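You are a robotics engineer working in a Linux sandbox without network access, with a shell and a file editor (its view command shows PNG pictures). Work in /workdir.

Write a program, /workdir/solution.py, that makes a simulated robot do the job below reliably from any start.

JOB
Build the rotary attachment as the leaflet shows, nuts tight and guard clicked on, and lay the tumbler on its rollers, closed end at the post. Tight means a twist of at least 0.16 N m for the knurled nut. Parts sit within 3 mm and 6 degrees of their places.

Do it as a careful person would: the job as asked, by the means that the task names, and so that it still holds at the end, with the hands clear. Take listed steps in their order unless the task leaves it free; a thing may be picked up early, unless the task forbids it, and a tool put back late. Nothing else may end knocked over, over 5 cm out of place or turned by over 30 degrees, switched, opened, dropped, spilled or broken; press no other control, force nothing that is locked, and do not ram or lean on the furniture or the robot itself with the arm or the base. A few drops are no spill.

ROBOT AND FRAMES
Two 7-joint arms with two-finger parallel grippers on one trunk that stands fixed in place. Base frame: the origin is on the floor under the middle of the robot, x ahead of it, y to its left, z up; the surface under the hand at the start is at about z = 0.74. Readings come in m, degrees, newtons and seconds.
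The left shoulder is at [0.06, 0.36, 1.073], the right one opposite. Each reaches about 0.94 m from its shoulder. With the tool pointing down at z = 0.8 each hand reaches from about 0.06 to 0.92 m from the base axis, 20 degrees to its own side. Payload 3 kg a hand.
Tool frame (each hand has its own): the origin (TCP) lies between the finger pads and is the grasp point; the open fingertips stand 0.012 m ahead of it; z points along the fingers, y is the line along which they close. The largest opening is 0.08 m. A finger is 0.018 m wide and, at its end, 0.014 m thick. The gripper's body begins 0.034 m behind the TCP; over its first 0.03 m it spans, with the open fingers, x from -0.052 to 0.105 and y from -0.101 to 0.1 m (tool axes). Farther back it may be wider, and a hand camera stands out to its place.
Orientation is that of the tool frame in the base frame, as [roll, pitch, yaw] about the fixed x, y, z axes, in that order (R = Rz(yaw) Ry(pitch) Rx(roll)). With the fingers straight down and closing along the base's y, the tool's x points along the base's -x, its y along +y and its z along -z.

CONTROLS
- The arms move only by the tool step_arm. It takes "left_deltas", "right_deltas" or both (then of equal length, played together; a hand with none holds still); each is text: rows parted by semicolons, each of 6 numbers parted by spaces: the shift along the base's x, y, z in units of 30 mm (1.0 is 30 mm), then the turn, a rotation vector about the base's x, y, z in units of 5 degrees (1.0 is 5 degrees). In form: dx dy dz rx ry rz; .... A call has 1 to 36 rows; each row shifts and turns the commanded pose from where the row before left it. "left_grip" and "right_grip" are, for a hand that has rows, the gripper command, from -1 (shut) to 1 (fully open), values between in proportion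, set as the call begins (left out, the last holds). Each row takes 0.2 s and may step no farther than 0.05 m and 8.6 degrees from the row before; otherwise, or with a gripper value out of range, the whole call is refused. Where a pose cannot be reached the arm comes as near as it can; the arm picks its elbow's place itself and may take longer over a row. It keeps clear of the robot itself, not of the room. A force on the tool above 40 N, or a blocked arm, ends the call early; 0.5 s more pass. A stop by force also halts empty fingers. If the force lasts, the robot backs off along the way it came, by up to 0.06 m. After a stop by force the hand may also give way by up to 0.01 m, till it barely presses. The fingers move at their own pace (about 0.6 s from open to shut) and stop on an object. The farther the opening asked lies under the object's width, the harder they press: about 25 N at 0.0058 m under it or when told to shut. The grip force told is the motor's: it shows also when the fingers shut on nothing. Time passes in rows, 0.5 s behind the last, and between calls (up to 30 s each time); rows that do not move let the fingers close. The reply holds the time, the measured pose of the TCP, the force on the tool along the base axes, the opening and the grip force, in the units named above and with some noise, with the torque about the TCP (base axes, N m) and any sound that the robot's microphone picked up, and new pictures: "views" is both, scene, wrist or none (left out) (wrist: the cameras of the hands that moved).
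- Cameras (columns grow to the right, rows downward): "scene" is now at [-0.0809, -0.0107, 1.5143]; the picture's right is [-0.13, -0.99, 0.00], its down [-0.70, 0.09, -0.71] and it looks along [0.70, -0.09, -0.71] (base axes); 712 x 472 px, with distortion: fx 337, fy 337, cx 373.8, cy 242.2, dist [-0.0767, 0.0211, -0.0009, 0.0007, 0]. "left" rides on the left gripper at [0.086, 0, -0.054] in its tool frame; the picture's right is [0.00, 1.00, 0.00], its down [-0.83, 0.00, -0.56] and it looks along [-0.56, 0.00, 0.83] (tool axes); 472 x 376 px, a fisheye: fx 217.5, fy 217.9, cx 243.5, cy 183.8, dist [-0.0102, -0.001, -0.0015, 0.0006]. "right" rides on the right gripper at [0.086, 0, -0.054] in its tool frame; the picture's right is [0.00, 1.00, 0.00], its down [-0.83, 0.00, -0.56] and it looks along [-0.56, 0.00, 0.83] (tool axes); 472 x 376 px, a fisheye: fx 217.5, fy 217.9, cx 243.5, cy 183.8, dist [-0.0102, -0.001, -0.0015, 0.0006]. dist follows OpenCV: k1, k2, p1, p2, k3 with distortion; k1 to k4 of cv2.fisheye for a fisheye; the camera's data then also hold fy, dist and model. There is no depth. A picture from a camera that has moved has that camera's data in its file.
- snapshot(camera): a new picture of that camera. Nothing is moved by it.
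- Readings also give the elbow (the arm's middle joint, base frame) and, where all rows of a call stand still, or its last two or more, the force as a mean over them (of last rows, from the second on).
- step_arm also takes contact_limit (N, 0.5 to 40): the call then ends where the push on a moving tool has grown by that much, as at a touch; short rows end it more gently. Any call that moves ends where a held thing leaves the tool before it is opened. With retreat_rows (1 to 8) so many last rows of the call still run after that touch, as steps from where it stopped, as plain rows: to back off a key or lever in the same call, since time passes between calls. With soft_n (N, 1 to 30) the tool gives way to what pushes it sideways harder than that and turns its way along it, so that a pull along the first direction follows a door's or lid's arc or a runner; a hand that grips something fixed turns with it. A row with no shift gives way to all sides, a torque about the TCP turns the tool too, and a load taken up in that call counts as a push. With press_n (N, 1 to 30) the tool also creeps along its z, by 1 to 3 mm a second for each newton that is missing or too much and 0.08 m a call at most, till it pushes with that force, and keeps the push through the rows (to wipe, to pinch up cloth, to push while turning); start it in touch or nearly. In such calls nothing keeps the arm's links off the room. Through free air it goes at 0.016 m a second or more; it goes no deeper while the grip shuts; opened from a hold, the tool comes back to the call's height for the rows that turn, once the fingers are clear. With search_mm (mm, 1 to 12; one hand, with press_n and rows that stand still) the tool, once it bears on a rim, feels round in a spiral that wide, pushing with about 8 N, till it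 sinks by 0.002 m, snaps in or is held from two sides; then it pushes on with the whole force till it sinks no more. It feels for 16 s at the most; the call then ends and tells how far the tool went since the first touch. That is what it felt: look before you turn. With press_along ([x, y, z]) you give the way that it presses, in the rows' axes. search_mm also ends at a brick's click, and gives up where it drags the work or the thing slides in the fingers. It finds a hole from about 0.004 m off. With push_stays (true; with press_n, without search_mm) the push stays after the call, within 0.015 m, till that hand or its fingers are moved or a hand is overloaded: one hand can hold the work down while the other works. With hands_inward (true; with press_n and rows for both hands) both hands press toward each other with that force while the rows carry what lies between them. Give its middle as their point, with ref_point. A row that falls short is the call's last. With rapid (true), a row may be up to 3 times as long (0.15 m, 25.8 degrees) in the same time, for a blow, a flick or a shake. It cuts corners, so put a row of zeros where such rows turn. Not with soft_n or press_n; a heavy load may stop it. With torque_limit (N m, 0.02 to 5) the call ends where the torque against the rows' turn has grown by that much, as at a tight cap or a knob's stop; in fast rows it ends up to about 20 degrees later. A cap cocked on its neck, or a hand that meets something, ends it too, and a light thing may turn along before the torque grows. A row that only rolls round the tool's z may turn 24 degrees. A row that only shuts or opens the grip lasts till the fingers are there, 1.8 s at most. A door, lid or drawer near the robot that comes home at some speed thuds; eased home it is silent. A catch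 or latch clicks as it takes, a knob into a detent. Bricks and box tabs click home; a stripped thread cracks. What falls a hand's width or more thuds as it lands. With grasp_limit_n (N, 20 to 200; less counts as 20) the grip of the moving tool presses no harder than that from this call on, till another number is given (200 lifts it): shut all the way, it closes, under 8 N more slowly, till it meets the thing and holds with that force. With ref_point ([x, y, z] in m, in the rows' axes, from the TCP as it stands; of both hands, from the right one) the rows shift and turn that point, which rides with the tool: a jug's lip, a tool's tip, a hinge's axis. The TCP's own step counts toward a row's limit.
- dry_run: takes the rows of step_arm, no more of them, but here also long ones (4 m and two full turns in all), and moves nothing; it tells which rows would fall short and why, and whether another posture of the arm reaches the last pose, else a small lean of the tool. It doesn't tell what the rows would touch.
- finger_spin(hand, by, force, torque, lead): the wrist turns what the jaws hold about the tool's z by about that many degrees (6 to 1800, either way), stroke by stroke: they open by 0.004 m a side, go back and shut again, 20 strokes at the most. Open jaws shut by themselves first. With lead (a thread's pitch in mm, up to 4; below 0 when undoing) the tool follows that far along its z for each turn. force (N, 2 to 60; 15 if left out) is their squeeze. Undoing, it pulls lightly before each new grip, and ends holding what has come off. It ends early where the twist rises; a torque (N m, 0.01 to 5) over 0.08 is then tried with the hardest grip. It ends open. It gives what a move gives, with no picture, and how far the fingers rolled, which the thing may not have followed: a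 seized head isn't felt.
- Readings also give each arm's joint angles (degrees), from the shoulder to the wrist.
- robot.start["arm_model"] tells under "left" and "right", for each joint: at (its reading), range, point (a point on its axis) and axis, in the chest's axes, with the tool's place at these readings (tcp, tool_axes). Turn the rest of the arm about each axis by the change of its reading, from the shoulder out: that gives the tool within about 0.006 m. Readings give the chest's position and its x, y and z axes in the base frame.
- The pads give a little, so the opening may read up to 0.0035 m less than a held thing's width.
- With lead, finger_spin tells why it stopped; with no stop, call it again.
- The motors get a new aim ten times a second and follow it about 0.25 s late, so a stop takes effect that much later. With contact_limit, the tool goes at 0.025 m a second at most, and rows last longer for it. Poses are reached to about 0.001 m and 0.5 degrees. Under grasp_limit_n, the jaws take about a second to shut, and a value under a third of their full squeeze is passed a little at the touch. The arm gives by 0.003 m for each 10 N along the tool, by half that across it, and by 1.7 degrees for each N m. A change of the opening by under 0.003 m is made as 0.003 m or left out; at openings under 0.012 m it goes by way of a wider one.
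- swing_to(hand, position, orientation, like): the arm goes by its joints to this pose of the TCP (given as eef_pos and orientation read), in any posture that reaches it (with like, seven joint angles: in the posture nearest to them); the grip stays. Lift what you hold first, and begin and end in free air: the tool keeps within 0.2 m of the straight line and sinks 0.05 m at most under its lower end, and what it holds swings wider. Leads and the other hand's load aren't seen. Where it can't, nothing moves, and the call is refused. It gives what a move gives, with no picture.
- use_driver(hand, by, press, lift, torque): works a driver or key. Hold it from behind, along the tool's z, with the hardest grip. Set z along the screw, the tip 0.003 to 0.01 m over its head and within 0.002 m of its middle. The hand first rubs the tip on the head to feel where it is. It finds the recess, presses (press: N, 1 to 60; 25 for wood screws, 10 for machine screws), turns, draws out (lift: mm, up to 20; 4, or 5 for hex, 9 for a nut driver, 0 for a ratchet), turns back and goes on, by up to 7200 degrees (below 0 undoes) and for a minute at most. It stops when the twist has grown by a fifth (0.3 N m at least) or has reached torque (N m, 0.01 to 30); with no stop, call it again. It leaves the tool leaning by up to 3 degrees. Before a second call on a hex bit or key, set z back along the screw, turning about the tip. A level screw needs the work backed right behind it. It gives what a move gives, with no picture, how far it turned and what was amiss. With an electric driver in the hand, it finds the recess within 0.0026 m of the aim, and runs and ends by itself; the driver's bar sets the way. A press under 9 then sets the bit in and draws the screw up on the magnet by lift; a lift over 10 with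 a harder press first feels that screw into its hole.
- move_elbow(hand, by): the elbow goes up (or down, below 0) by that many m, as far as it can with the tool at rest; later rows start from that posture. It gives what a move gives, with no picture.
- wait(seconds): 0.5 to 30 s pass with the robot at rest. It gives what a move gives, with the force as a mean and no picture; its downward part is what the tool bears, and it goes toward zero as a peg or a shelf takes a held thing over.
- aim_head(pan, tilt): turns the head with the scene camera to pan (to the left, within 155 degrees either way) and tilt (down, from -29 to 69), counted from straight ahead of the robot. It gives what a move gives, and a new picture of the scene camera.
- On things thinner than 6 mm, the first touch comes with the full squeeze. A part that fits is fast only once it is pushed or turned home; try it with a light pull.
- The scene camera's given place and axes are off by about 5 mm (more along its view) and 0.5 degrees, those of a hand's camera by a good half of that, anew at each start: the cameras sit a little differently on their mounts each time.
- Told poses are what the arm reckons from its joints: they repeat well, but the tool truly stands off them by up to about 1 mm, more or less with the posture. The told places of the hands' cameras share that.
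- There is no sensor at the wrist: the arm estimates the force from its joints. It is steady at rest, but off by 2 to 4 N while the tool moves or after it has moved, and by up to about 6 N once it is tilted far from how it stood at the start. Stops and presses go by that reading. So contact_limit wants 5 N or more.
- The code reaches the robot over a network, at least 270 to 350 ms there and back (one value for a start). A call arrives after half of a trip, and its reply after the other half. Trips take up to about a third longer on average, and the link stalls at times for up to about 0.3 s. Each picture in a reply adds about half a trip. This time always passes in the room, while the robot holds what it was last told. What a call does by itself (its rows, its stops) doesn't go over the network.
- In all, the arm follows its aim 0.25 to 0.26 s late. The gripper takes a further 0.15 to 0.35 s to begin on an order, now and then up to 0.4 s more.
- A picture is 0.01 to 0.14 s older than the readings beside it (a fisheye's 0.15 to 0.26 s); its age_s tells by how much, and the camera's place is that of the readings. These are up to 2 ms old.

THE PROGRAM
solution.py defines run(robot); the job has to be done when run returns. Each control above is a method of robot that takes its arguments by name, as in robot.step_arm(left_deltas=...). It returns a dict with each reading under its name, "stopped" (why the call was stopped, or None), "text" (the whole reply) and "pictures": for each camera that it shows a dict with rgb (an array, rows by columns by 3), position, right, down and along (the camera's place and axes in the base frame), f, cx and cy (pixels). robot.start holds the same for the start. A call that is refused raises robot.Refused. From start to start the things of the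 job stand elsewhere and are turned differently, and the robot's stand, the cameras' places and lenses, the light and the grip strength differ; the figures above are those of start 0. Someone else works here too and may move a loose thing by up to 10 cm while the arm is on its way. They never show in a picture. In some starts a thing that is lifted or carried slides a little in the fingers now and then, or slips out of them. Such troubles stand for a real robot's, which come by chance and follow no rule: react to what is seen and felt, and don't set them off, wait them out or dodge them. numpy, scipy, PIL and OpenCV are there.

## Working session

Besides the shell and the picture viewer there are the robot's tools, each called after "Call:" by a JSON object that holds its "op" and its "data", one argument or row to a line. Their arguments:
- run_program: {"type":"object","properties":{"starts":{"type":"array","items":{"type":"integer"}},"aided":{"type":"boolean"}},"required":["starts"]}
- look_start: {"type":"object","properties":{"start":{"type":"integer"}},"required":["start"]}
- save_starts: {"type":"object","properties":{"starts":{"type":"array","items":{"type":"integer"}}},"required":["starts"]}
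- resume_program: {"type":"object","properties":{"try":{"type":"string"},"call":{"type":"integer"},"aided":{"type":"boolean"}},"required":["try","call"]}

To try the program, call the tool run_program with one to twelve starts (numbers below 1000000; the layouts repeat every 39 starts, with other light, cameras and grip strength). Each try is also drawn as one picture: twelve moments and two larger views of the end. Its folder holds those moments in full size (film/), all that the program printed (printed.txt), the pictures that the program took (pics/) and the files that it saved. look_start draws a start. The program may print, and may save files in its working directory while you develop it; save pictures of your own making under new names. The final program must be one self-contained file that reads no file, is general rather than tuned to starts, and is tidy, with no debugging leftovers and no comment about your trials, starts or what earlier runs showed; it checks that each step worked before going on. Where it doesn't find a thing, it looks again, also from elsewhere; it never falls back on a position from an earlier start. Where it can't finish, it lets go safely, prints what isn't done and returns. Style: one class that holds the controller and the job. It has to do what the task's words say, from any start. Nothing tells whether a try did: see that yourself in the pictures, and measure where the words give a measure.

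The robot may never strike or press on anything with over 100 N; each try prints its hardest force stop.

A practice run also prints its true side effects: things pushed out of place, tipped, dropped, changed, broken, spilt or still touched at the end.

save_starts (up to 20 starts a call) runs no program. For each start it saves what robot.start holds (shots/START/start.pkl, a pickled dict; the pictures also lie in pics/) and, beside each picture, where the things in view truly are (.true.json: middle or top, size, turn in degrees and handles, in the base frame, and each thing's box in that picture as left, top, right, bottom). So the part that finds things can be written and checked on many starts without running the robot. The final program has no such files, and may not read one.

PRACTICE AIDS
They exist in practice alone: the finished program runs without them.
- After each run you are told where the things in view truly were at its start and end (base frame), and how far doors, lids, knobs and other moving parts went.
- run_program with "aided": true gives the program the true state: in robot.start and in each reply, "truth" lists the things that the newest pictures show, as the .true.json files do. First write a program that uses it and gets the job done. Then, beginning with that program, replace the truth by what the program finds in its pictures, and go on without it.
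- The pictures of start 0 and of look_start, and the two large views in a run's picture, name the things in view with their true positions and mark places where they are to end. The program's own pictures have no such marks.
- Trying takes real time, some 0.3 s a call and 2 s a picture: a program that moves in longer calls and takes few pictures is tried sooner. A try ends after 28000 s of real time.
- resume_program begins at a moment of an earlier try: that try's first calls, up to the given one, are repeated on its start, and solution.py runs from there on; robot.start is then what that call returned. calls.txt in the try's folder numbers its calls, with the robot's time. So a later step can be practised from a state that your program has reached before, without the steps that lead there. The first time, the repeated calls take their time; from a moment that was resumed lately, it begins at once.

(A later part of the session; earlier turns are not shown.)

```bash
cd /workdir; cat parts/f_job.py dev/z_dev.py dev/tr.sh
```

```text
    # Handling

    def take(self, leg):
        """Looks at a thing from just above and grips it. Tells False if it lay otherwise than the leg needs."""
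        hand, thing, kind = leg.hand, leg.thing, leg.thing.kind
        grip, width, tool = leg.grip, leg.width, leg.tools[0]
        opening = min(width + leg.ground.spare, 0.08)
        expected = thing.pose = tool @ inverse(grip)
        self.travel(hand, shifted(tool, HOVER * way_out(tool)), opening, look=True)
        self.confirm(thing, self.view(hand))
        tool = thing.pose @ grip
        distance, turn = mismatch(kind, expected, thing.pose)
        if thing.quality < CONVINCING or distance > 0.01 or turn > 15 or np.isinf(rate(hand, tool[None], opening, tight(leg.ground))[0]):
            return False
        self.move(hand, shifted(tool, 0.6 * HOVER * way_out(tool)), 0.02)
        if not self.move(hand, tool, 0.007, contact_limit=9) and self.tool(hand)[2, 3] > tool[2, 3] + 2 * MM:
            raise RuntimeError(f'the fingers met something on the way down to the {kind.name}')
        self.grip(hand, 0)
        if not width - 3.5 * MM < self.opening(hand) < width + 2 * MM:
            raise RuntimeError(f'the fingers did not close on the {kind.name} as they should')
        slack = (inverse(self.tool(hand)) @ tool)[:3, 3] * [1, 0, 1]
        thing.in_hand, thing.width, thing.home = shifted(inverse(grip), slack), width, thing.pose
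        up = way_out(tool) @ tool[:3, :3]
        thing.axes, self.held = np.array([np.cross(Y, up), Y, up]).T, thing
        return True

    def confirm(self, thing, view):
        """Fits a loose thing to a near view; if the view does not show it there, it is sought anew."""
        expected = thing.pose
        self.locate(thing, [view], NEAR_SPANS)
        if thing.quality < CONVINCING:
            self.note(f'the {thing.kind.name} is not where it was; looking for it')
            self.things = self.others(thing)
            self.hunt(thing.kind, carry(expected, thing.kind.middle))

    def let_go(self, hand):
        """Opens the fingers a little and draws them up, for a look at what they held."""
        self.held = None
        self.grip(hand, min(self.opening(hand) + PUT_SPARE + 0.5 * MM, 0.08))
        tool = self.aims[hand]
        if not self.move(hand, shifted(tool, HOVER * way_out(tool)), 0.025, look=True):
            raise RuntimeError(f'the {hand} hand was stopped as it let go: {self.reply["stopped"]}')
        return self.view(hand)

    def set_down(self, hand, spots, ground):
        """Stands the held thing on the handiest of some spots; where the fingertips are in the way, from just above it."""
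        thing = self.held
        for lift, margins in itertools.product((0, 3 * MM, 6 * MM), (ground, tight(ground))):
            costs, tools = holds(hand, thing.kind, [shifted(spot, lift * Z) for spot in spots], inverse(thing.in_hand)[None],
                                 np.array([thing.width]), PUT_SPARE, margins)
            if np.isfinite(costs.min()):
                tool = tools[np.argmin(costs[:, 0] + np.linspace(0, 3, len(spots))), 0]
                self.travel(hand, shifted(tool, 0.015 * Z))
                self.move(hand, shifted(tool, -0.5 * MM * Z), 0.005, contact_limit=6)
                thing.pose = shifted(tool @ thing.in_hand, -lift * Z)
                self.confirm(thing, self.let_go(hand))
                return True
        return False

    def shift(self, leg):
        """Moves a thing to a spot on the table."""
        if self.take(leg) and not self.set_down(leg.hand, [leg.target], leg.ground):
            raise RuntimeError(f'the {leg.thing.kind.name} cannot be put down as it is held')

    def insert(self, leg):
        """Carries the held thing over its place, lines it up by sight and lowers it there."""
        hand, thing, kind, ground = leg.hand, self.held, self.held.kind, leg.ground
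        opening = thing.width + PUT_SPARE
        tool = hold(hand, kind, leg.target, inverse(thing.in_hand), opening, ground)
        if tool is None:
            raise RuntimeError(f'the {kind.name} cannot go to its place as it is held')
        seat = inverse(self.base.pose) @ tool @ thing.in_hand
        entry = shifted(seat, kind.entry)
        points = carry(self.base.pose @ entry, kind.skin)
        high, gate = 8 * MM - headroom(ground.near, points), 3 * MM - headroom(ground.close, points)

        def aim(place, lift):
            return shifted(self.base.pose @ place @ inverse(thing.in_hand), lift * Z)

        for _ in range(2):
            for _ in range(3):
                self.travel(hand, aim(entry, high), look=True)
                view = self.view(hand)
                self.sight_held(view)
                if not self.sight_base([view]):
                    raise RuntimeError('the base is not seen clearly')
                if mismatch(kind, thing.pose, shifted(self.base.pose @ entry, high * Z))[0] < 6 * MM:
                    break
            if np.isinf(rate(hand, aim(seat, MM)[None], opening, tight(terrain(self.others(thing), None)))[0]):
                raise RuntimeError(f'the {kind.name} has slid too far in the fingers')
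            self.home_in(hand, aim(entry, high - 2 * MM), aim(entry, gate))
            if kind is TUMBLER:
                self.move(hand, aim(seat, gate), 0.004, contact_limit=6)
            if self.lower(hand, aim(entry if kind is NUT else seat, -0.5 * MM)[2, 3]):
                return seat
            self.move(hand, shifted(self.tool(hand), (aim(entry, high)[2, 3] - self.tool(hand)[2, 3]) * Z), 0.02)
        raise RuntimeError(f'the {kind.name} does not go in')

    def lower(self, hand, height):
        """Lowers the held thing till the tool is at a height; held up on a pin's tip, it is rubbed round till it drops on."""
        for radius in (2.5, 3.5, 2.5, 4.5, None):
            start = self.aims[hand]
            self.move(hand, shifted(start, (height - start[2, 3]) * Z), 0.007, contact_limit=7)
            short = self.tool(hand)[2, 3] - height
            if short < 2.5 * MM or radius is None or self.held.kind is TUMBLER:
                return short < 3.5 * MM
            self.note(f'the {self.held.kind.name} is held up {short / MM:.0f} mm above its place')
            start, times = self.aims[hand], np.linspace(0, 1, 23)
            swirl = radius * np.minimum(1, np.minimum(1.6 * times, 8 - 8 * times)) * np.exp(17j * times)
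            depths = np.minimum(2.5 + 3.5 * times, short / MM + 1)
            self.play(hand, [shifted(start, np.array([side.real, side.imag, -depth]) * MM) for side, depth in zip(swirl, depths)])
            self.play(hand, [frame(self.tool(hand)[:3, 3], start[:3, :3])])

    def sits(self, thing, seat, views):
        """Whether the views show a thing in its seat; its pose is brought up to date either way."""
        thing.pose = self.base.pose @ seat
        self.sight_base(views)
        seen = Record(kind=thing.kind, pose=self.base.pose @ seat)
        fit([seen], views, self.others(thing), [ON_PINS], (10, 6, 4, 2.5, 1.5))
        distance, turn = mismatch(thing.kind, seen.pose, self.base.pose @ seat)
        thing.pose, thing.quality, thing.off = seen.pose, seen.quality, distance
        return seen.quality > 0.85 * CONVINCING and distance < 2.5 * MM and turn < 5

    def recover(self):
        """Brings the working hand back to being empty and clear after a step went wrong."""
        hand, thing = self.working, self.held
        if hand is None:
            return
        if thing is None:
            self.let_go(hand)
        elif self.opening(hand) < thing.width - 5 * MM:
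            self.held, self.things = None, self.others(thing)
            self.hunt(thing.kind, middle(thing))
        else:
            ground, near = self.ground(), distance_from(np.array([0.68, 0.1 * HANDS[hand]]))
            spots = [spot for up in thing.kind.rests for spot in free_spots(thing.kind, up, ground, self.table_top, near)]
            if not self.set_down(hand, [thing.home] + spots, ground):
                raise RuntimeError(f'there is no place to put the {thing.kind.name} down')

    # The leaflet's steps

    def mount(self, kind, seat):
        """Brings one loose thing of a kind into a seat."""
        for _ in range(12):
            try:
                leg = self.plan(kind, self.base.pose @ shifted(seat, kind.entry * (kind is NUT)))
                if not leg.final:
                    self.shift(leg)
                    continue
                if not self.take(leg):
                    continue
                thing = self.held
                leg.target = self.base.pose @ seat
                place = self.insert(leg)
                start = shifted(place, kind.entry * (kind is NUT))
                if self.sits(thing, start, [self.let_go(leg.hand)]) or self.sits(thing, start, self.look_around(thing)):
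                    thing.seat = place
                    return thing
                self.note(f'the {kind.name} does not sit in its place')
                self.things = self.others(thing)
                self.hunt(kind, middle(thing))
            except RuntimeError as trouble:
                self.note(trouble)
                self.recover()
        raise RuntimeError(f'the {kind.name} could not be mounted')

    def look_around(self, thing):
        """Two near views of a thing on the base."""
        return [view for yaw in (-45, 45) if (view := self.look_at(self.working, middle(thing), yaw, 0.17))]

    def twist(self, hand, tools, squeeze):
        """Grips the nut at the first pose and turns it through the others."""
        self.grip(hand, squeeze)
        if not 0.019 < self.opening(hand) < 0.0245:
            raise RuntimeError('the fingers did not close on the nut as they should')
        self.play(hand, tools[1:])

    def tighten(self, nut):
        """Runs a nut down its stud, then turns it with the hardest grip until it resists as a tight nut does."""
        while (stroke := self.clear_plan(lambda ground: self.stroke(nut, ground(nut)), NUT)).thing is not nut:
            self.shift(stroke)
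        hand, arc = stroke.hand, stroke.tools
        fine = [pose for a, b in zip(arc, arc[1:]) for pose in (turned(a, rot(Z, -5), nut.pose[:3, 3]), b)]
        sweep = 10 * (len(arc) - 1)
        height = THREAD
        self.travel(hand, shifted(arc[0], (height + 0.02) * Z), NUT_OPEN)
        self.home_in(hand, shifted(arc[0], (height + 0.012) * Z))
        self.move(hand, shifted(arc[0], height * Z), 0.005, contact_limit=9)
        turns = 0
        while turns < THREAD / MM + 0.3:
            heights = np.maximum(height - np.linspace(0, sweep / 360, len(fine) + 1) * MM, 0)
            self.twist(hand, [shifted(tool, h * Z) for tool, h in zip([arc[0]] + fine, heights)], NUT_SOFT)
            height, turns = heights[-1], turns + sweep / 360
            self.grip(hand, NUT_OPEN)
            self.play(hand, [shifted(tool, height * Z) for tool in fine[-2::-1] + [arc[0]]])
        twists = []
        for attempt in range(3):
            self.twist(hand, [arc[0]] + fine[:12], 0)
            self.grip(hand, NUT_OPEN)
            self.play(hand, fine[:12][-2::-1] + [arc[0]])
            for step in range(min(6, len(arc) - 1)):
                self.twist(hand, [self.aims[hand], fine[2 * step], arc[step + 1]], 0)
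                self.play(hand, [self.aims[hand]] * 3)
                held = self.reply[f'{hand}_wrist_torque'][2]
                self.grip(hand, NUT_OPEN, rows=4)
                twists.append(held - self.reply[f'{hand}_wrist_torque'][2])
                if sum(twist >= NUT_TWIST for twist in twists) >= 2:
                    break
            self.note(f'nut twists {np.round(twists, 2)}')
            if sum(twist >= NUT_TWIST for twist in twists) >= 2:
                break
            self.move(hand, arc[0])
        if not self.sits(nut, nut.seat, [self.let_go(hand)]):
            raise RuntimeError('the nut is not down on its bar')

    def click(self, guard):
        """Presses the guard home with shut fingers."""
        top, ground = carry(guard.pose, (0, 0, 54 * MM)), self.ground()
        tips = hand_points(0)[0]
        tips = tips[tips[:, 2] > 0.011]
        options = []
        for hand in HANDS:
            turns = [pointing(yaw, lean) for yaw in range(0, 360, 15) for lean in (0, 10, 20, 30)]
            lowest = [(spots := tips @ R.T)[spots[:, 2] < spots[:, 2].min() + 0.5 * MM].mean(0) for R in turns]
            tools = np.array([frame(top + 4 * MM * Z - low, R) for R, low in zip(turns, lowest)])
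            costs = rate(hand, tools, 0, ground) + 8 * (1 + tools[:, 2, 2]) + 0.3 * (hand != self.working)
            options.append((costs.min(), hand, tools[costs.argmin()]))
        cost, hand, tool = min(options, key=lambda option: option[0])
        if np.isinf(cost):
            raise RuntimeError('no hand can press the guard')
        self.travel(hand, shifted(tool, 0.01 * Z), 0)
        self.grip(hand, 0)
        self.home_in(hand, tool)
        give = -0.15 * MM * (Z + tool[2, 2] * tool[:3, 2])
        for force in range(6, 37, 3):
            self.move(hand, shifted(tool, force * give - 4 * MM * Z), 0.002)
            self.note(f'press {force} {self.reply[hand + "_contact_force"]} {self.reply[hand + "_eef_pos"]} {self.reply.get("sound")}')
            if 'click' in self.reply['text'] or self.reply['stopped']:
                self.note(self.reply['text'])
                break
        self.move(hand, shifted(tool, HOVER * Z), look=True)

    def occupant(self, kind, seat):
        return next((thing for thing in self.seated(kind) if mismatch(kind, thing.seat, seat)[0] < 5 * MM), None)

    def build(self):
        if self.strangers is None:
            self.survey()
        for kind in ORDER:
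            for seat in sorted(kind.seats, key=lambda seat: (seat[0, 3] > 0, -(self.base.pose @ seat)[0, 3])):
                thing = self.occupant(kind, seat) or self.mount(kind, seat)
                if kind is NUT and not hasattr(thing, 'fast'):
                    self.tighten(thing)
                if kind is GUARD and not hasattr(thing, 'fast'):
                    self.click(thing)
                thing.fast = True
                self.note(f'{kind.name}: done')
        self.park(self.working)


def run(robot):
    RotaryBuilder(robot).build()


# ---- development layer (not part of the final file)
import pickle, io, os, time, traceback, zlib
KINDS = {k.name: k for k in (BASE, TRAY, LEAFLET, CRADLE) + ORDER}
TRUE = {'rotary base': BASE, 'bearing block': BLOCK, 'stepper motor': MOTOR, 'drive roller': ROLLER, 'keeper bar': BAR,
        'knurled nut': NUT, 'gear guard': GUARD, 'stop post': POST, 'steel tumbler': TUMBLER}
class _P(pickle.Pickler):
    def persistent_id(self, o):
        if isinstance(o, Record) and getattr(o, 'name', None) in KINDS: return o.name
class _U(pickle.Unpickler):
    def persistent_load(self, n): return KINDS[n]
def _dumps(o):
    f = io.BytesIO(); _P(f).dump(o); return f.getvalue()
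def read_log(folder):
    out = []
    with open(folder + '/log.pkl', 'rb') as f:
        while True:
            try: out.append(pickle.load(f))
            except Exception: return out
def reply_of(entry):
    r = dict(entry['reply']); r['pictures'] = {k: {**p, 'rgb': cv2.imdecode(p['rgb'], 1)} for k, p in (r.get('pictures') or {}).items()}; return r
def restore(b, log, n):
    """state as it was when call n had just been asked for"""
    es = [e for e in log if e['n'] <= n]
    vars(b).update(_U(io.BytesIO(es[-1]['state'])).load())
    maps = [e['maps'] for e in es if e['maps']]
    if maps: b.strangers, b.table_top = pickle.loads(zlib.decompress(maps[-1]))
class Tap:
    def __init__(s, robot): s.r = robot; s.start = robot.start; s.Refused = robot.Refused; s.n = 0; s.sig = None; s.f = open('log.pkl', 'wb'); s.truth = {}
    def write(s, name, kw, reply):
        b = s.b; saved = [(t, vars(t).pop('relief', None)) for t in b.things + [b.held] * bool(b.held)]
        state = _dumps({k: v for k, v in vars(b).items() if k not in ('robot', 'reply', 'strangers', 'table_top')})
        for t, r in saved:
            if r is not None: t.relief = r
        sig = None if b.strangers is None else float(b.strangers.sum(dtype=np.float64))
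        maps = zlib.compress(pickle.dumps((b.strangers, b.table_top)), 1) if sig != s.sig else None; s.sig = sig
        r = dict(reply); r['pictures'] = {k: {**p, 'rgb': cv2.imencode('.png', np.asarray(p['rgb']))[1]} for k, p in (r.get('pictures') or {}).items()}
        stack = '>'.join(f.name for f in traceback.extract_stack() if f.name in vars(RotaryBuilder) and f.name not in ('build', 'play'))
        pickle.dump(dict(n=s.n, name=name, kw=kw, reply=r, state=state, maps=maps, stack=stack), s.f); s.f.flush()
    def __getattr__(s, name):
        def call(**kw):
            reply = getattr(s.r, name)(**kw); s.n += 1; s.write(name, kw, reply)
            if reply.get('stopped') and 'press_n' not in kw and 'contact_limit' not in kw: s.b.log(f'STOP {reply["stopped"]}')
            return reply
        return call
def true_error(reply, thing):
    T = reply.get('truth') or []; T = T['things'] if isinstance(T, dict) else T
    c = [(middle(thing) - t['centre'], t) for t in T if TRUE.get(t['name']) is thing.kind]
    if not c: return ''
    d, t = min(c, key=lambda e: np.linalg.norm(e[0]))
    yaw = math.degrees(math.atan2(thing.pose[1, 0], thing.pose[0, 0]))
    return 'err %s yaw %.1f/%s tilt %.1f/%s' % (np.round(d / MM, 1), yaw, t['yaw'], angle(thing.pose[:3, 2], Z), t['tilt'])
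class Dev(RotaryBuilder):
    def log(self, text):
        with open('trace.txt', 'a') as f: f.write(f'{self.robot.n:4d} {self.reply["clock"]:6.1f} {text}\n')
    def note(self, text):
        self.log('* %s' % text)
        if not str(text).endswith((': done','above its place')) and not str(text).startswith('press'): print(f'{self.robot.n} {str(text)[:110]}')
    def tell(self, tag, t): self.log('  %s %s q%.2f %s %s' % (tag, t.kind.name, getattr(t, 'quality', -1), np.round(middle(t) / MM).astype(int), true_error(self.reply, t)))
    def map_table(self, views):
        super().map_table(views)
        for t in self.things:
            if t.kind is not CRADLE: self.tell('map', t)
    def confirm(self, thing, view):
        was = middle(thing); super().confirm(thing, view); self.tell('confirm(moved %.1f)' % (np.linalg.norm(middle(thing) - was) / MM), thing)
    def sight_held(self, view):
        was = self.held.in_hand
        try: super().sight_held(view)
        finally: self.tell('held(slid %s %.1f)' % (np.round((carry(self.held.in_hand, self.held.kind.middle) - carry(was, self.held.kind.middle)) / MM, 1), mismatch(self.held.kind, was, self.held.in_hand)[1]), self.held)
    def sight_base(self, views):
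        was = self.base.pose; ok = super().sight_base(views); self.tell('base(%s moved %s %.2f)' % (ok, np.round((self.base.pose - was)[:2, 3] / MM, 1), mismatch(BASE, was, self.base.pose)[1]), self.base); return ok
    def sits(self, thing, seat, views):
        ok = super().sits(thing, seat, views); self.tell('sits(%s off %.1f)' % (ok, thing.off / MM), thing); return ok
    def take(self, leg):
        self.log('take %s %s %s cost %.1f leans %s tight %d' % (leg.thing.kind.name, leg.hand, 'final' if leg.final else 'hop', leg.cost, [round(angle(t[:3, 2], -Z)) for t in leg.tools if t is not None], leg.ground.slack))
        return super().take(leg)
def run(robot):
    tap = Tap(robot); b = tap.b = Dev(tap); tap.write('start', {}, robot.start)
    if RESUME:
        restore(b, read_log('/workdir/runs/' + RESUME[0]), RESUME[1] + 1); tap.n = RESUME[1]
        for c in b.cameras.values(): vars(c).setdefault('mount', frame((0.086,0,-0.054),np.array([[0,1,0],[-0.8267,0,-0.5626],[-0.5626,0,0.8267]]).T))
    try: ENTRY(b)
    except Exception:
        b.log(traceback.format_exc()); print(traceback.format_exc()[-150:])
    print('end', tap.n, 'calls', b.reply['clock'], 's; cpu %.0f' % time.process_time())
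ENTRY = lambda b: b.build()
RESUME = None
#!/bin/sh
# compact trace: tr.sh RUN [from] [to]
awk -v a=${2:-0} -v z=${3:-9999} '$1+0>=a && $1+0<=z || $1+0==0' /workdir/runs/$1/trace.txt | grep -v '^ *File\|^   *[~^a-z]\|^$\| map \|: done' | sed 's/bearing //; s/keeper //; s/knurled //; s/gear //; s/stop post/post/; s/ tilt / t /; s/  */ /g; s/\[ /[/g' | cut -c1-150
```

```bash
cd /workdir; dev/tr.sh 016_start2 | grep -v 'press ' | head -120
```

```text
 9 35.2 take block left final cost 2.4 leans [15, 15] tight 0
 10 57.2 confirm(moved 1.6) block q0.74 [831 243 758] err [-1.8 -0.8 0.6] yaw 122.7/123.0 t 0.0/0
 14 66.4 held(slid [-0.3 0.1 0.1] 0.0) block q0.78 [831 105 839] err [-0.5 -0.2 0.6] yaw 83.8/84.0 t 0.2/0
 14 66.4 base(True moved [-1.1 0.7] 0.11) base q0.75 [799 54 778] err [-1.5 0.3 1.7] yaw -96.2/-96.0 t 0.1/0
 18 75.2 base(True moved [0.3 -0.2] 0.06) base q0.72 [800 54 778] err [-1.2 0.2 1.9] yaw -96.3/-96.0 t 0.1/0
 18 75.2 sits(True off 1.3) block q0.77 [830 106 770] err [-0.2 0. -0.8] yaw 83.9/84.0 t 0.8/0
 18 75.2 take block left final cost 0.9 leans [8, 7] tight 0
 19 78.5 confirm(moved 0.3) block q0.78 [628 206 758] err [-0.8 0.9 0.6] yaw 72.9/73.0 t 0.0/0
 23 87.3 held(slid [-0.7 0.1 0.1] 0.0) block q0.80 [783 111 838] err [-0.8 0.1 0.3] yaw 83.4/84.0 t 0.4/0
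 23 87.3 base(True moved [-0.2 0.1] 0.13) base q0.79 [800 54 778] err [-1.4 0.2 1.7] yaw -96.2/-96.0 t 0.1/0
 27 96.0 base(True moved [0.4 -0.3] 0.06) base q0.79 [800 54 778] err [-1. -0. 2.3] yaw -96.2/-96.0 t 0.0/0
 27 96.0 sits(True off 0.5) block q0.78 [782 111 772] err [-1.4 -0. 0.8] yaw 83.9/84.0 t 0.9/0
 27 96.0 take block left hop cost 6.4 leans [8, 8, 15] tight 0
 28 102.9 confirm(moved 1.0) block q0.77 [741 311 758] err [0.2 0.5 0.6] yaw -53.7/-54.0 t 0.0/0
 35 118.0 confirm(moved 0.9) block q0.80 [626 199 758] err [0.3 0.2 0.6] yaw 0.1/0.0 t 0.0/0
 35 118.0 take block right final cost 2.7 leans [15, 15] tight 0
 37 128.6 confirm(moved 1.2) block q0.73 [626 198 758] err [0. -0.9 0.6] yaw -179.6/0.0 t 0.0/0
 41 139.8 held(slid [-1.8 -0. 0.5] 0.0) block q0.78 [813 -67 838] err [0.4 0.2 0.4] yaw 84.0/-96.0 t 0.1/0
 41 139.8 base(True moved [-1.1 1.3] 0.19) base q0.68 [799 55 778] err [-2.1 1.2 2. ] yaw -96.0/-96.0 t 0.0/0
 45 148.4 base(True moved [-0.1 -0.5] 0.16) base q0.67 [799 55 779] err [-2.2 0.8 2.6] yaw -96.1/-96.0 t 0.0/0
 45 148.4 sits(True off 1.0) block q0.74 [811 -65 772] err [-0.4 0. 0.7] yaw 83.5/-96.0 t 0.5/0
 45 148.4 take block left final cost 1.5 leans [15, 15] tight 0
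 47 160.2 confirm(moved 0.5) block q0.73 [813 304 758] err [0.3 0.7 0.6] yaw -36.4/144.0 t 0.0/0
 51 170.3 held(slid [-0.9 0.1 -0.2] 0.0) block q0.76 [762 -61 839] err [0.1 0.5 -0.1] yaw -96.1/84.0 t 0.1/0
 51 170.3 base(True moved [2.4 0.3] 0.09) base q0.71 [801 55 778] err [0.2 1.1 1.8] yaw -96.2/-96.0 t 0.1/0
 55 178.8 base(True moved [-0.1 -0.2] 0.07) base q0.68 [801 55 778] err [0.1 0.9 2.5] yaw -96.2/-96.0 t 0.1/0
 55 178.8 sits(True off 2.1) block q0.69 [764 -60 770] err [-0.3 0. -0.9] yaw -96.0/84.0 t 0.4/0
 55 178.8 take motor left final cost 0.6 leans [8, 8] tight 0
 56 189.9 confirm(moved 0.4) motor q0.76 [637 293 763] err [-1. -0.1 0.1] yaw 156.8/157.0 t 0.0/0
 60 201.8 held(slid [-0.3 0.1 -0. ] 0.0) motor q0.64 [812 159 798] err [-0.5 -0.7 -0.1] yaw -96.2/-96.0 t 0.0/0
 60 201.8 base(True moved [-1.4 -1.9] 0.21) base q0.67 [800 53 778] err [-1.4 -1. 2.2] yaw -96.4/-96.0 t 0.0/0
 64 209.0 base(True moved [0.5 0. ] 0.09) base q0.71 [800 53 778] err [-0.9 -0.9 2.1] yaw -96.3/-96.0 t 0.0/0
 64 209.0 sits(True off 0.3) motor q0.70 [811 157 777] err [-0.6 -1.1 0. ] yaw -97.0/-97.0 t 0.4/0
 64 209.0 take roller right final cost 8.6 leans [23, 23] tight 0
 66 224.0 confirm(moved 2.8) roller q0.72 [732 -309 763] err [0.3 0.1 -0.1] yaw 76.4/-90.0 t 90.0/90
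 70 236.9 held(slid [0.1 0. -0.6] 0.2) roller q0.68 [821 27 810] err [-0.1 -0.4 0.6] yaw 171.3/174.0 t 89.8/90
 70 236.9 base(True moved [0.4 0.8] 0.39) base q0.56 [800 54 778] err [-0.5 -0.1 1.8] yaw -96.7/-96.0 t 0.1/0
 74 243.4 base(True moved [0.3 0.2] 0.21) base q0.58 [801 54 778] err [-0.2 0.1 1.5] yaw -96.5/-96.0 t 0.1/0
 74 243.4 sits(True off 0.6) roller q0.70 [822 28 783] err [-0.2 -0.4 -1. ] yaw 179.0/173.0 t 90.5/90
 74 243.4 take roller right final cost 2.6 leans [8, 9] tight 0
 75 249.2 confirm(moved 1.9) roller q0.71 [732 -250 763] err [0.3 0.7 -0.1] yaw 29.1/-90.0 t 90.0/90
 79 261.3 held(slid [-0.4 -0. -0.4] 0.8) roller q0.71 [775 34 808] err [-0.2 -0.1 0.4] yaw 163.7/174.0 t 89.1/90
 79 261.3 base(True moved [0.2 0.4] 0.21) base q0.62 [801 55 777] err [-0. 0.5 1.4] yaw -96.7/-96.0 t 0.0/0
 81 265.1 * the roller is held up 3 mm above its place
 86 277.0 base(True moved [-0.2 -1.3] 0.20) base q0.59 [801 53 778] err [-0.2 -0.8 1.8] yaw -96.5/-96.0 t 0.0/0
 86 277.0 sits(True off 1.7) roller q0.71 [774 34 783] err [0. -1.1 -1. ] yaw -179.1/174.0 t 90.7/90
 86 277.0 take bar left final cost 2.5 leans [7, 8] tight 0
 88 287.3 confirm(moved 0.1) bar q0.87 [644 100 758] err [-0.9 0.1 0.1] yaw 89.9/-90.0 t 0.0/0
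 92 296.0 held(slid [-0.2 -0.1 0. ] 0.0) bar q0.85 [807 107 826] err [-1. 0.3 -0. ] yaw 83.5/-96.0 t 0.1/0
 92 296.0 base(True moved [-1.5 0.8] 0.25) base q0.67 [799 54 778] err [-1.6 -0. 2.1] yaw -96.3/-96.0 t 0.1/0
 96 303.6 base(True moved [0.2 -0.1] 0.07) base q0.70 [800 54 778] err [-1.5 -0.1 1.9] yaw -96.4/-96.0 t 0.1/0
 96 303.6 sits(True off 1.0) bar q0.80 [805 108 795] err [-2. -0. 0.8] yaw 83.8/-96.0 t 1.3/0
 96 303.6 take bar right final cost 1.8 leans [7, 7] tight 0
 98 314.3 confirm(moved 0.7) bar q0.90 [645 147 758] err [-0.5 0.4 0.1] yaw 92.9/-87.0 t 0.0/0
 102 323.6 held(slid [0.9 0.2 -1.5] 0.1) bar q0.84 [786 -64 827] err [-1.1 1.2 1.2] yaw 83.5/-97.0 t 0.1/0
 102 323.6 base(True moved [-0.2 0.8] 0.13) base q0.70 [799 55 778] err [-1.7 0.8 2.1] yaw -96.3/-96.0 t 0.0/0
 106 331.2 base(True moved [0.2 -0.2] 0.10) base q0.70 [800 55 778] err [-1.4 0.6 2.2] yaw -96.4/-96.0 t 0.0/0
 106 331.2 sits(True off 1.5) bar q0.82 [786 -63 796] err [-2.5 0.1 1.5] yaw 83.5/-96.0 t 1.1/0
 106 331.2 take nut left final cost 1.4 leans [8, 7] tight 0
 108 342.8 confirm(moved 3.9) nut q0.86 [659 50 749] err [-0.9 -1. -3.2] yaw -135.2/-2.0 t 1.5/0
 112 351.5 held(slid [2. 0.1 -3.4] 0.2) nut q0.82 [807 109 832] err [-0.4 0.3 0.1] yaw -156.0/-22.0 t 0.1/1
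 112 351.5 base(True moved [1.2 0.2] 0.18) base q0.57 [801 55 779] err [-0.3 0.8 2.6] yaw -96.2/-96.0 t 0.1/0
 116 358.2 base(True moved [0.3 0. ] 0.09) base q0.61 [801 55 779] err [0.1 -0.2 3. ] yaw -96.3/-96.0 t 0.1/0
 116 358.2 sits(True off 1.0) nut q0.67 [807 108 813] err [-0.4 0.1 1.3] yaw -156.3/-22.0 t 1.1/0
 202 681.7 * nut twists [0.06 0.09 0.1 0.04 0.03 0.08]
 231 735.3 * nut twists [0.06 0.09 0.1 0.04 0.03 0.08 0.11 0.1 0.21 0.06 0.01 0.16]
 233 738.7 base(True moved [-1.3 -0.8] 0.14) base q0.62 [800 54 778] err [-1.2 -0.9 1.5] yaw -96.4/-96.0 t 0.0/0
 233 738.7 sits(True off 1.6) nut q0.69 [806 109 805] err [0.2 0.6 -1.5] yaw -156.4/72.0 t 0.7/0
 233 738.7 take nut left hop cost 9.5 leans [46, 0, 7] tight 0
 235 750.7 confirm(moved 1.6) nut q0.81 [594 -44 748] err [-0. 0.7 -1.8] yaw 177.6/-79.0 t 42.1/42
 243 772.3 confirm(moved 2.7) nut q0.84 [674 -4 750] err [1.3 0.6 -2. ] yaw 15.0/121.0 t 1.5/0
 243 772.3 take nut right final cost 1.9 leans [7, 7] tight 0
 245 782.5 confirm(moved 1.4) nut q0.82 [673 -4 749] err [0.2 1. -2.7] yaw 30.0/121.0 t 2.1/0
 249 791.3 held(slid [1.9 0. -5.2] 2.4) nut q0.77 [785 -65 833] err [-1.4 -1.2 1.4] yaw 38.5/129.0 t 2.3/2
 249 791.3 base(True moved [0.5 0.9] 0.11) base q0.63 [800 55 778] err [-0.8 0. 2.4] yaw -96.4/-96.0 t 0.1/0
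 251 794.7 * the nut is held up 9 mm above its place
 254 802.8 * the nut is held up 9 mm above its place
 259 814.3 base(True moved [-0.1 -1. ] 0.07) base q0.64 [800 54 777] err [-0.8 -1. 1.3] yaw -96.5/-96.0 t 0.1/0
 259 814.3 sits(True off 1.1) nut q0.66 [786 -63 812] err [-1.8 0.1 0.4] yaw 38.5/128.0 t 1.4/0
 328 1105.5 * nut twists [0.25 0.22]
 330 1108.8 base(True moved [0.2 1.7] 0.17) base q0.53 [800 56 778] err [0.3 1.7 1.8] yaw -96.6/-97.0 t 0.0/0
 330 1108.8 sits(True off 1.4) nut q0.68 [786 -62 805] err [-0.6 0.9 -1.1] yaw 38.4/79.0 t 0.6/0
 330 1108.8 take guard left final cost 4.0 leans [30, 30] tight 0
 333 1124.5 confirm(moved 1.4) guard q0.84 [591 -192 767] err [-0.8 -0.1 -0. ] yaw 7.0/-173.0 t 0.0/0
 337 1136.0 held(slid [0.7 0.1 -0.4] 0.0) guard q0.79 [809 135 827] err [-1.4 -0.6 -0.4] yaw 83.5/-96.0 t 0.2/0
 337 1136.0 base(True moved [-1.8 -2.4] 0.16) base q0.67 [799 53 777] err [-1.4 -0.7 1.5] yaw -96.5/-97.0 t 0.1/0
 341 1143.2 base(True moved [0.3 -0.4] 0.05) base q0.69 [799 53 778] err [-1.2 -1.1 1.8] yaw -96.4/-97.0 t 0.0/0
 341 1143.2 sits(True off 1.3) guard q0.89 [808 133 782] err [-1.5 -0.4 0.1] yaw 84.0/-96.0 t 0.4/0
 356 1163.4 take post right final cost 0.6 leans [7, 8] tight 0
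 358 1173.1 confirm(moved 1.2) post q0.80 [643 -62 793] err [-1.8 -1.9 -0.3] yaw 59.8/0.0 t 0.0/0
 362 1182.0 held(slid [0.3 0.1 -0. ] 0.0) post q0.57 [789 -38 844] err [-3.5 -0.6 0.2] yaw 23.6/-36.0 t 0.2/1
 362 1182.0 base(True moved [-0.2 0.9] 0.25) base q0.61 [799 54 777] err [-1.4 -0.1 1.5] yaw -96.6/-97.0 t 0.1/0
 366 1191.0 base(True moved [0.3 -0.1] 0.08) base q0.63 [799 54 777] err [-1. -0.2 1.3] yaw -96.7/-97.0 t 0.1/0
 366 1191.0 sits(True off 1.0) post q0.65 [788 -35 801] err [-1.9 -0.3 -1.4] yaw 23.3/-36.0 t 0.3/0
 366 1191.0 take tumbler left final cost 6.8 leans [60, 30] tight 0
 368 1204.6 confirm(moved 1.7) tumbler q0.55 [670 -169 796] err [-0.8 1.5 0. ] yaw -74.2/29.0 t 0.0/0
 373 1219.9 held(slid [-0. -0. -1.4] 0.5) tumbler q0.77 [796 35 829] err [-0.6 1.3 1.7] yaw -2.8/174.0 t 89.7/90
 373 1219.9 base(True moved [0.2 -0.3] 0.18) base q0.73 [799 53 778] err [-0.8 -0.6 2.1] yaw -96.5/-97.0 t 0.0/0
 378 1228.5 base(True moved [0.5 0.3] 0.15) base q0.59 [800 54 778] err [-0.3 -0.3 2.2] yaw -96.7/-97.0 t 0.0/0
 378 1228.5 sits(True off 2.0) tumbler q0.84 [796 27 819] err [-0.1 0.9 3.1] yaw -16.7/173.0 t 90.8/90
```

```bash
cd /workdir; cat dev/lg.py dev/ev.py dev/v6.py; ls runs | tail -20
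```

```text
from off import *

def folder(r): return r if r.startswith('/') else '/workdir/runs/'+r
_L={}
def log(r):
    if r not in _L: _L[r]=read_log(folder(r))
    return _L[r]
def entry(r,n): return [e for e in log(r) if e['n']==n][0]
def state(r,n,reply=None):
    """builder with the state held when call n was asked for, and the reply of call n (or another)"""
    b=RotaryBuilder(Fake); restore(b,log(r),n); b.reply=reply_of(entry(r,n if reply is None else reply))
    for c in b.cameras.values(): vars(c).setdefault('mount',MOUNT)
    return b
def truths(rep):
    T=rep.get('truth') or []; return T['things'] if isinstance(T,dict) else T
def show(r,a,z):
    for e in log(r):
        if a<=e['n']<=z:
            k=e['kw']; p=e['reply']; h='left' if 'left_deltas' in k or k.get('camera')=='left' else 'right'
            rows=k.get(h+'_deltas','').split(';'); o={x:(round(y,2) if isinstance(y,float) else y) for x,y in k.items() if 'deltas' not in x}
            d=np.sum([[float(v) for v in w.split()] for w in rows if w]or[[0]*6],0)*np.array([30,30,30,5,5,5])
            print(e['n'],'%.1f'%p['clock'],h[0],'>'.join(e['stack'].split('>')[-3:]),len(rows),np.round(d,1),o,'->',np.round(np.array(p[h+'_eef_pos'])*1000,1),'F',p[h+'_contact_force'],'w%.1f'%(p[h+'_width']*1000),(p.get('stopped') or '')[:70],p.get('sound') or '')
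def pics(r,ns,scale=2,crop=None,cols=3,kinds=None):
    ims=[]
    for n in ns:
        b=state(r,n+1 if n+1<=log(r)[-1]['n'] else n,n)
        for h in b.reply['pictures']:
            if h not in HANDS: continue
            v=b.view(h); v.rgb=b.reply['pictures'][h]['rgb']; v.name='%d %s'%(n,h)
            ts=sorted(b.things,key=lambda t:(t is not b.held, np.linalg.norm(middle(t)-v.tool[:3,3])))
            ims.append(draw(v,ts,scale,crop))
    tile(ims,cols=cols)
if __name__=='__main__':
    if sys.argv[2]=='p': pics(sys.argv[1],[int(v) for v in sys.argv[3].split(',')],*map(eval,sys.argv[4:]))
    else: show(sys.argv[1],int(sys.argv[2]),int(sys.argv[3]))
# replays survey + near vision of logged runs against the truth
from lg import *
import sol
def terr(rep,t):
    c=[(middle(t)-u['centre']-np.array([0,0,.0005*(t.kind in(BLOCK,NUT))+.002*(t.kind is BASE)]),u) for u in truths(rep) if TRUE.get(u['name']) is t.kind]
    if not c: return None,None
    d,u=min(c,key=lambda e:np.linalg.norm(e[0])); return d*1000,u
def survey(r,verbose=True):
    L=log(r); b=RotaryBuilder(Fake); V=[]; T=[]
    for e in L:
        if e['n']==0 or e['stack'].startswith('survey'):
            b.reply=reply_of(e); T+=truths(b.reply)
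            for h in b.reply['pictures']:
                if h in HANDS:
                    v=b.view(h); v.rgb=b.reply['pictures'][h]['rgb']; v.name='%d%s'%(e['n'],h[0])
                    if e['n']: V.append(v)
    t0=time.time(); b.map_table(V); b.V=V
    if verbose:
        print(r,'%.0fs'%(time.time()-t0),[np.r_[c.error[:3,3],rotvec(c.error[:3,:3])]*1000 for c in b.cameras.values()])
        print('  ','; '.join('%s q%.2f %s'%(t.kind.name.split()[-1],t.quality,'' if (d:=terr({'truth':T},t)[0]) is None else np.round(d,1)) for t in b.things if t.kind is not CRADLE))
        print('   MISSING',[k.name for k in (TRAY,LEAFLET)+ORDER if len(b.loose(k))<(len(k.seats) or 1)])
    return b
def near(r,C,verbose):
    L=log(r); S={}
    for e in L[:-1]:
        for h in (e['reply'].get('pictures') or {}):
            if h not in HANDS or not e['n']: continue
            if e['stack'].endswith('take>travel'):
                b=state(r,e['n']); b.cameras=C; v=b.view(h); t=min([t for t in b.things if t.kind.seats],key=lambda t:np.linalg.norm(middle(t)-carry(v.tool,(0,0,.06))))
                b.locate(t,[v],NEAR_SPANS); d,u=terr(b.reply,t)
                if d is not None and t.quality>.3:
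                    d=d@v.tool[:3,:3]; S.setdefault('pick',[]).append(d)
                    if verbose: print(e['n'],h[0],'pick',t.kind.name,'q%.2f'%t.quality,d,'tilt %.1f/%s'%(angle(t.pose[:3,2],Z),u['tilt']))
            if e['stack'].endswith('insert>travel'):
                b=state(r,e['n']); b.cameras=C; v=b.view(h); t=b.held; t.pose=v.tool@t.in_hand
                try: b.sight_held(v)
                except RuntimeError as x: print(e['n'],x)
                b.sight_base([v]); d,u=terr(b.reply,t); db,_=terr(b.reply,b.base)
                if d is None or db is None: continue
                S.setdefault('held',[]).append(d@v.tool[:3,:3]); S.setdefault('rel',[]).append((d-db)@v.tool[:3,:3]); S.setdefault('base',[]).append(db)
                if verbose: print(e['n'],h[0],'held',t.kind.name,'q%.2f'%t.quality,d,'tilt %.1f/%s'%(angle(t.pose[:3,2],Z),u['tilt']),'base q%.2f'%b.base.quality,db,'rel',d-db)
    for k,a in S.items(): print('  ',k,len(a),'mean',np.mean(a,0),'sd',np.std(a,0))
if __name__=='__main__':
    for r in sys.argv[2:]:
        b=survey(r)
        if 'n' in sys.argv[1]: near(r,b.cameras,'v' in sys.argv[1])
from ev import *
import pickle
def calib(r):
    f='/workdir/runs/%s/cal.pkl'%r
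    if not os.path.exists(f): pickle.dump(survey(r,False).cameras,open(f,'wb'))
    return pickle.load(open(f,'rb'))
def big(v,t,others,S=5,pad=12):
    e=outline(v,t,others); lo=np.maximum(e.pixels.min(0).astype(int)-pad,0); hi=e.pixels.max(0).astype(int)+pad
    im=cv2.resize((255*(v.rgb[lo[1]:hi[1],lo[0]:hi[0],::-1]/255)**0.65).astype(np.uint8),None,fx=S,fy=S,interpolation=cv2.INTER_CUBIC)
    for p in (e.pixels-lo+.5)*S-.5: cv2.circle(im,(int(round(p[0])),int(round(p[1]))),1,(0,255,0),-1)
    return im[::-1,::-1]
if __name__=='__main__':
    r='013_start2'; C=calib(r); ims=[]
    for n in (88,110):
        b=state(r,n); b.cameras=C; v=b.view('left'); v.rgb=b.reply['pictures']['left']['rgb']; t=b.held; t.pose=v.tool@t.in_hand
        fit([t],[v],b.things,[(3*MM,.3*MM,.03*MM,.0005,.0005,.003)],NEAR_SPANS,axes=v.tool[:3,:3]); print(say(t),terr(b.reply,t)[0])
        ims.append(big(v,t,b.things))
    tile(ims,cols=2)
006_start0
007_start0
008_start0
009_start1
009_start2
009_start3
009_start37
009_start6
009_start7
010_start0
011_start0
012_start0
013_start0
013_start2
014_start2
015_start2
016_start0
016_start2
016_start4
016_start5
```

```bash
cd /workdir/dev; ls ../runs/016_start2 | head -30; python lg.py 016_start2 116 130 | cut -c1-200; python lg.py 016_start2 160 233 | cut -c1-60,100-220 | awk 'NR<14'
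```

```text
calls.txt
film
film.png
log.pkl
pics
printed.txt
solution.py
trace.txt
116 358.2 l mount>let_go>move 5 [ 0.  -0.1 55.   0.   0.   0. ] {'views': 'wrist'} -> [804.2 107.9 873.7] F [-1.6, -1.0, 0.7] w28.8  
117 366.9 l tighten>travel 36 [  2.    0.2 -20.7 -17.3  -0.2 210.8] {'left_grip': -0.22} -> [807.2 107.8 851.9] F [-0.6, 0.8, -0.7] w31.9  
118 369.8 l tighten>travel 10 [-0.   0.1 -6.6 -0.6  0.7 24.5] {'left_grip': -0.22} -> [806.9 108.1 846. ] F [-0.1, 1.1, -0.2] w31.9  
119 370.9 l tighten>home_in 1 [-0.1 -0.  -8.   0.  -0.   0.1] {} -> [806.8 107.3 837.9] F [-0.9, 2.1, 0.8] w31.9  
120 372.6 l tighten>move 4 [ -0.1   0.2 -12.    0.1   0.    0.1] {'contact_limit': 9} -> [806.2 108.6 826.5] F [-1.3, 0.9, 1.0] w31.9  
121 375.1 l tighten>twist>grip 1 [0. 0. 0. 0. 0. 0.] {'left_grip': -0.51} -> [806.4 108.5 825.5] F [-1.2, 1.0, 1.2] w21.8  
122 383.1 l tighten>twist 36 [   0.1   -0.3   -0.6    0.    -0.  -180.1] {} -> [806.5 107.9 826.6] F [-0.1, 1.2, -0.2] w21.8  
123 387.6 l tighten>twist 18 [ -0.    0.   -0.6  -0.    0.  -90. ] {} -> [806.  108.6 825.6] F [-5.2, 1.5, -0.8] w21.8  
124 390.1 l tighten>grip 1 [0. 0. 0. 0. 0. 0.] {'left_grip': -0.22} -> [806.2 108.3 824.4] F [-0.6, -0.3, 0.1] w30.8  
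125 398.2 l tighten 36 [  0.2  -0.2   0.1  -0.1  -0.2 180. ] {} -> [807.  107.8 825.8] F [0.3, 1.3, 0.6] w30.8  
126 402.7 l tighten 18 [-0.1  0.  -0.2  0.  -0.  90. ] {} -> [806.7 108.1 825.5] F [-1.4, 1.4, 0.8] w30.8  
127 404.1 l tighten>twist>grip 1 [0. 0. 0. 0. 0. 0.] {'left_grip': -0.51} -> [806.2 108.  825.6] F [-1.5, 1.6, 0.3] w21.8  
128 412.2 l tighten>twist 36 [   0.    -0.    -0.7    0.    -0.1 -180. ] {} -> [806.1 108.4 825.2] F [-3.2, 4.1, 0.0] w21.8  
129 416.7 l tighten>twist 18 [  0.1  -0.1  -0.4  -0.    0.  -90. ] {} -> [806.2 108.4 824.9] F [-2.6, 3.1, 0.8] w21.8  
130 418.2 l tighten>grip 1 [0. 0. 0. 0. 0. 0.] {'left_grip': -0.22} -> [806.3 107.4 824.9] F [-0.4, 0.6, 0.2] w30.8  
160 561.1 l tighten>grip 1 [0. 0. 0. 0. 0. 0.] {'left_grip': 1.2, -0.5] w30.8  
161 569.3 l tighten 36 [  0.    0.1  -0.2  -0.    0.  180. ], 0.4] w30.8  
162 573.8 l tighten 18 [ 0.   0.1 -0.5 -0.   0.  90. ] {} ->w30.8  
163 575.2 l tighten>twist>grip 1 [0. 0. 0. 0. 0. 0.] {'left_[-0.2, 2.1, 2.0] w21.8  
164 583.4 l tighten>twist 36 [   0.1    0.3   -0.7    0.    F [-2.7, 1.9, 0.8] w21.8  
165 588.6 l tighten>twist 18 [ -0.   -0.2  -0.3   0.    0.  8, 1.5, -0.5] w21.8  
166 590.9 l tighten>grip 1 [0. 0. 0. 0. 0. 0.] {'left_grip': 1.6, 0.0] w30.8  
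167 599.0 l tighten 36 [ -0.1  -0.1  -0.3  -0.    0.  179.9], 0.6] w30.8  
168 603.5 l tighten 18 [ 0.   0.1 -0.1  0.   0.  90. ] {} -> w30.8  
169 605.2 l tighten>twist>grip 1 [0. 0. 0. 0. 0. 0.] {'left_[-2.2, 2.4, 1.3] w21.8  
170 613.3 l tighten>twist 36 [   0.1    0.1   -0.1    0.    F [-2.0, 0.5, 1.2] w21.8  
171 617.8 l tighten>twist 18 [  0.1  -0.1  -0.   -0.    0.  , 2.1, -0.4] w21.8  
172 619.3 l tighten>grip 1 [0. 0. 0. 0. 0. 0.] {'left_grip': 1.8, -0.4] w30.8  
```

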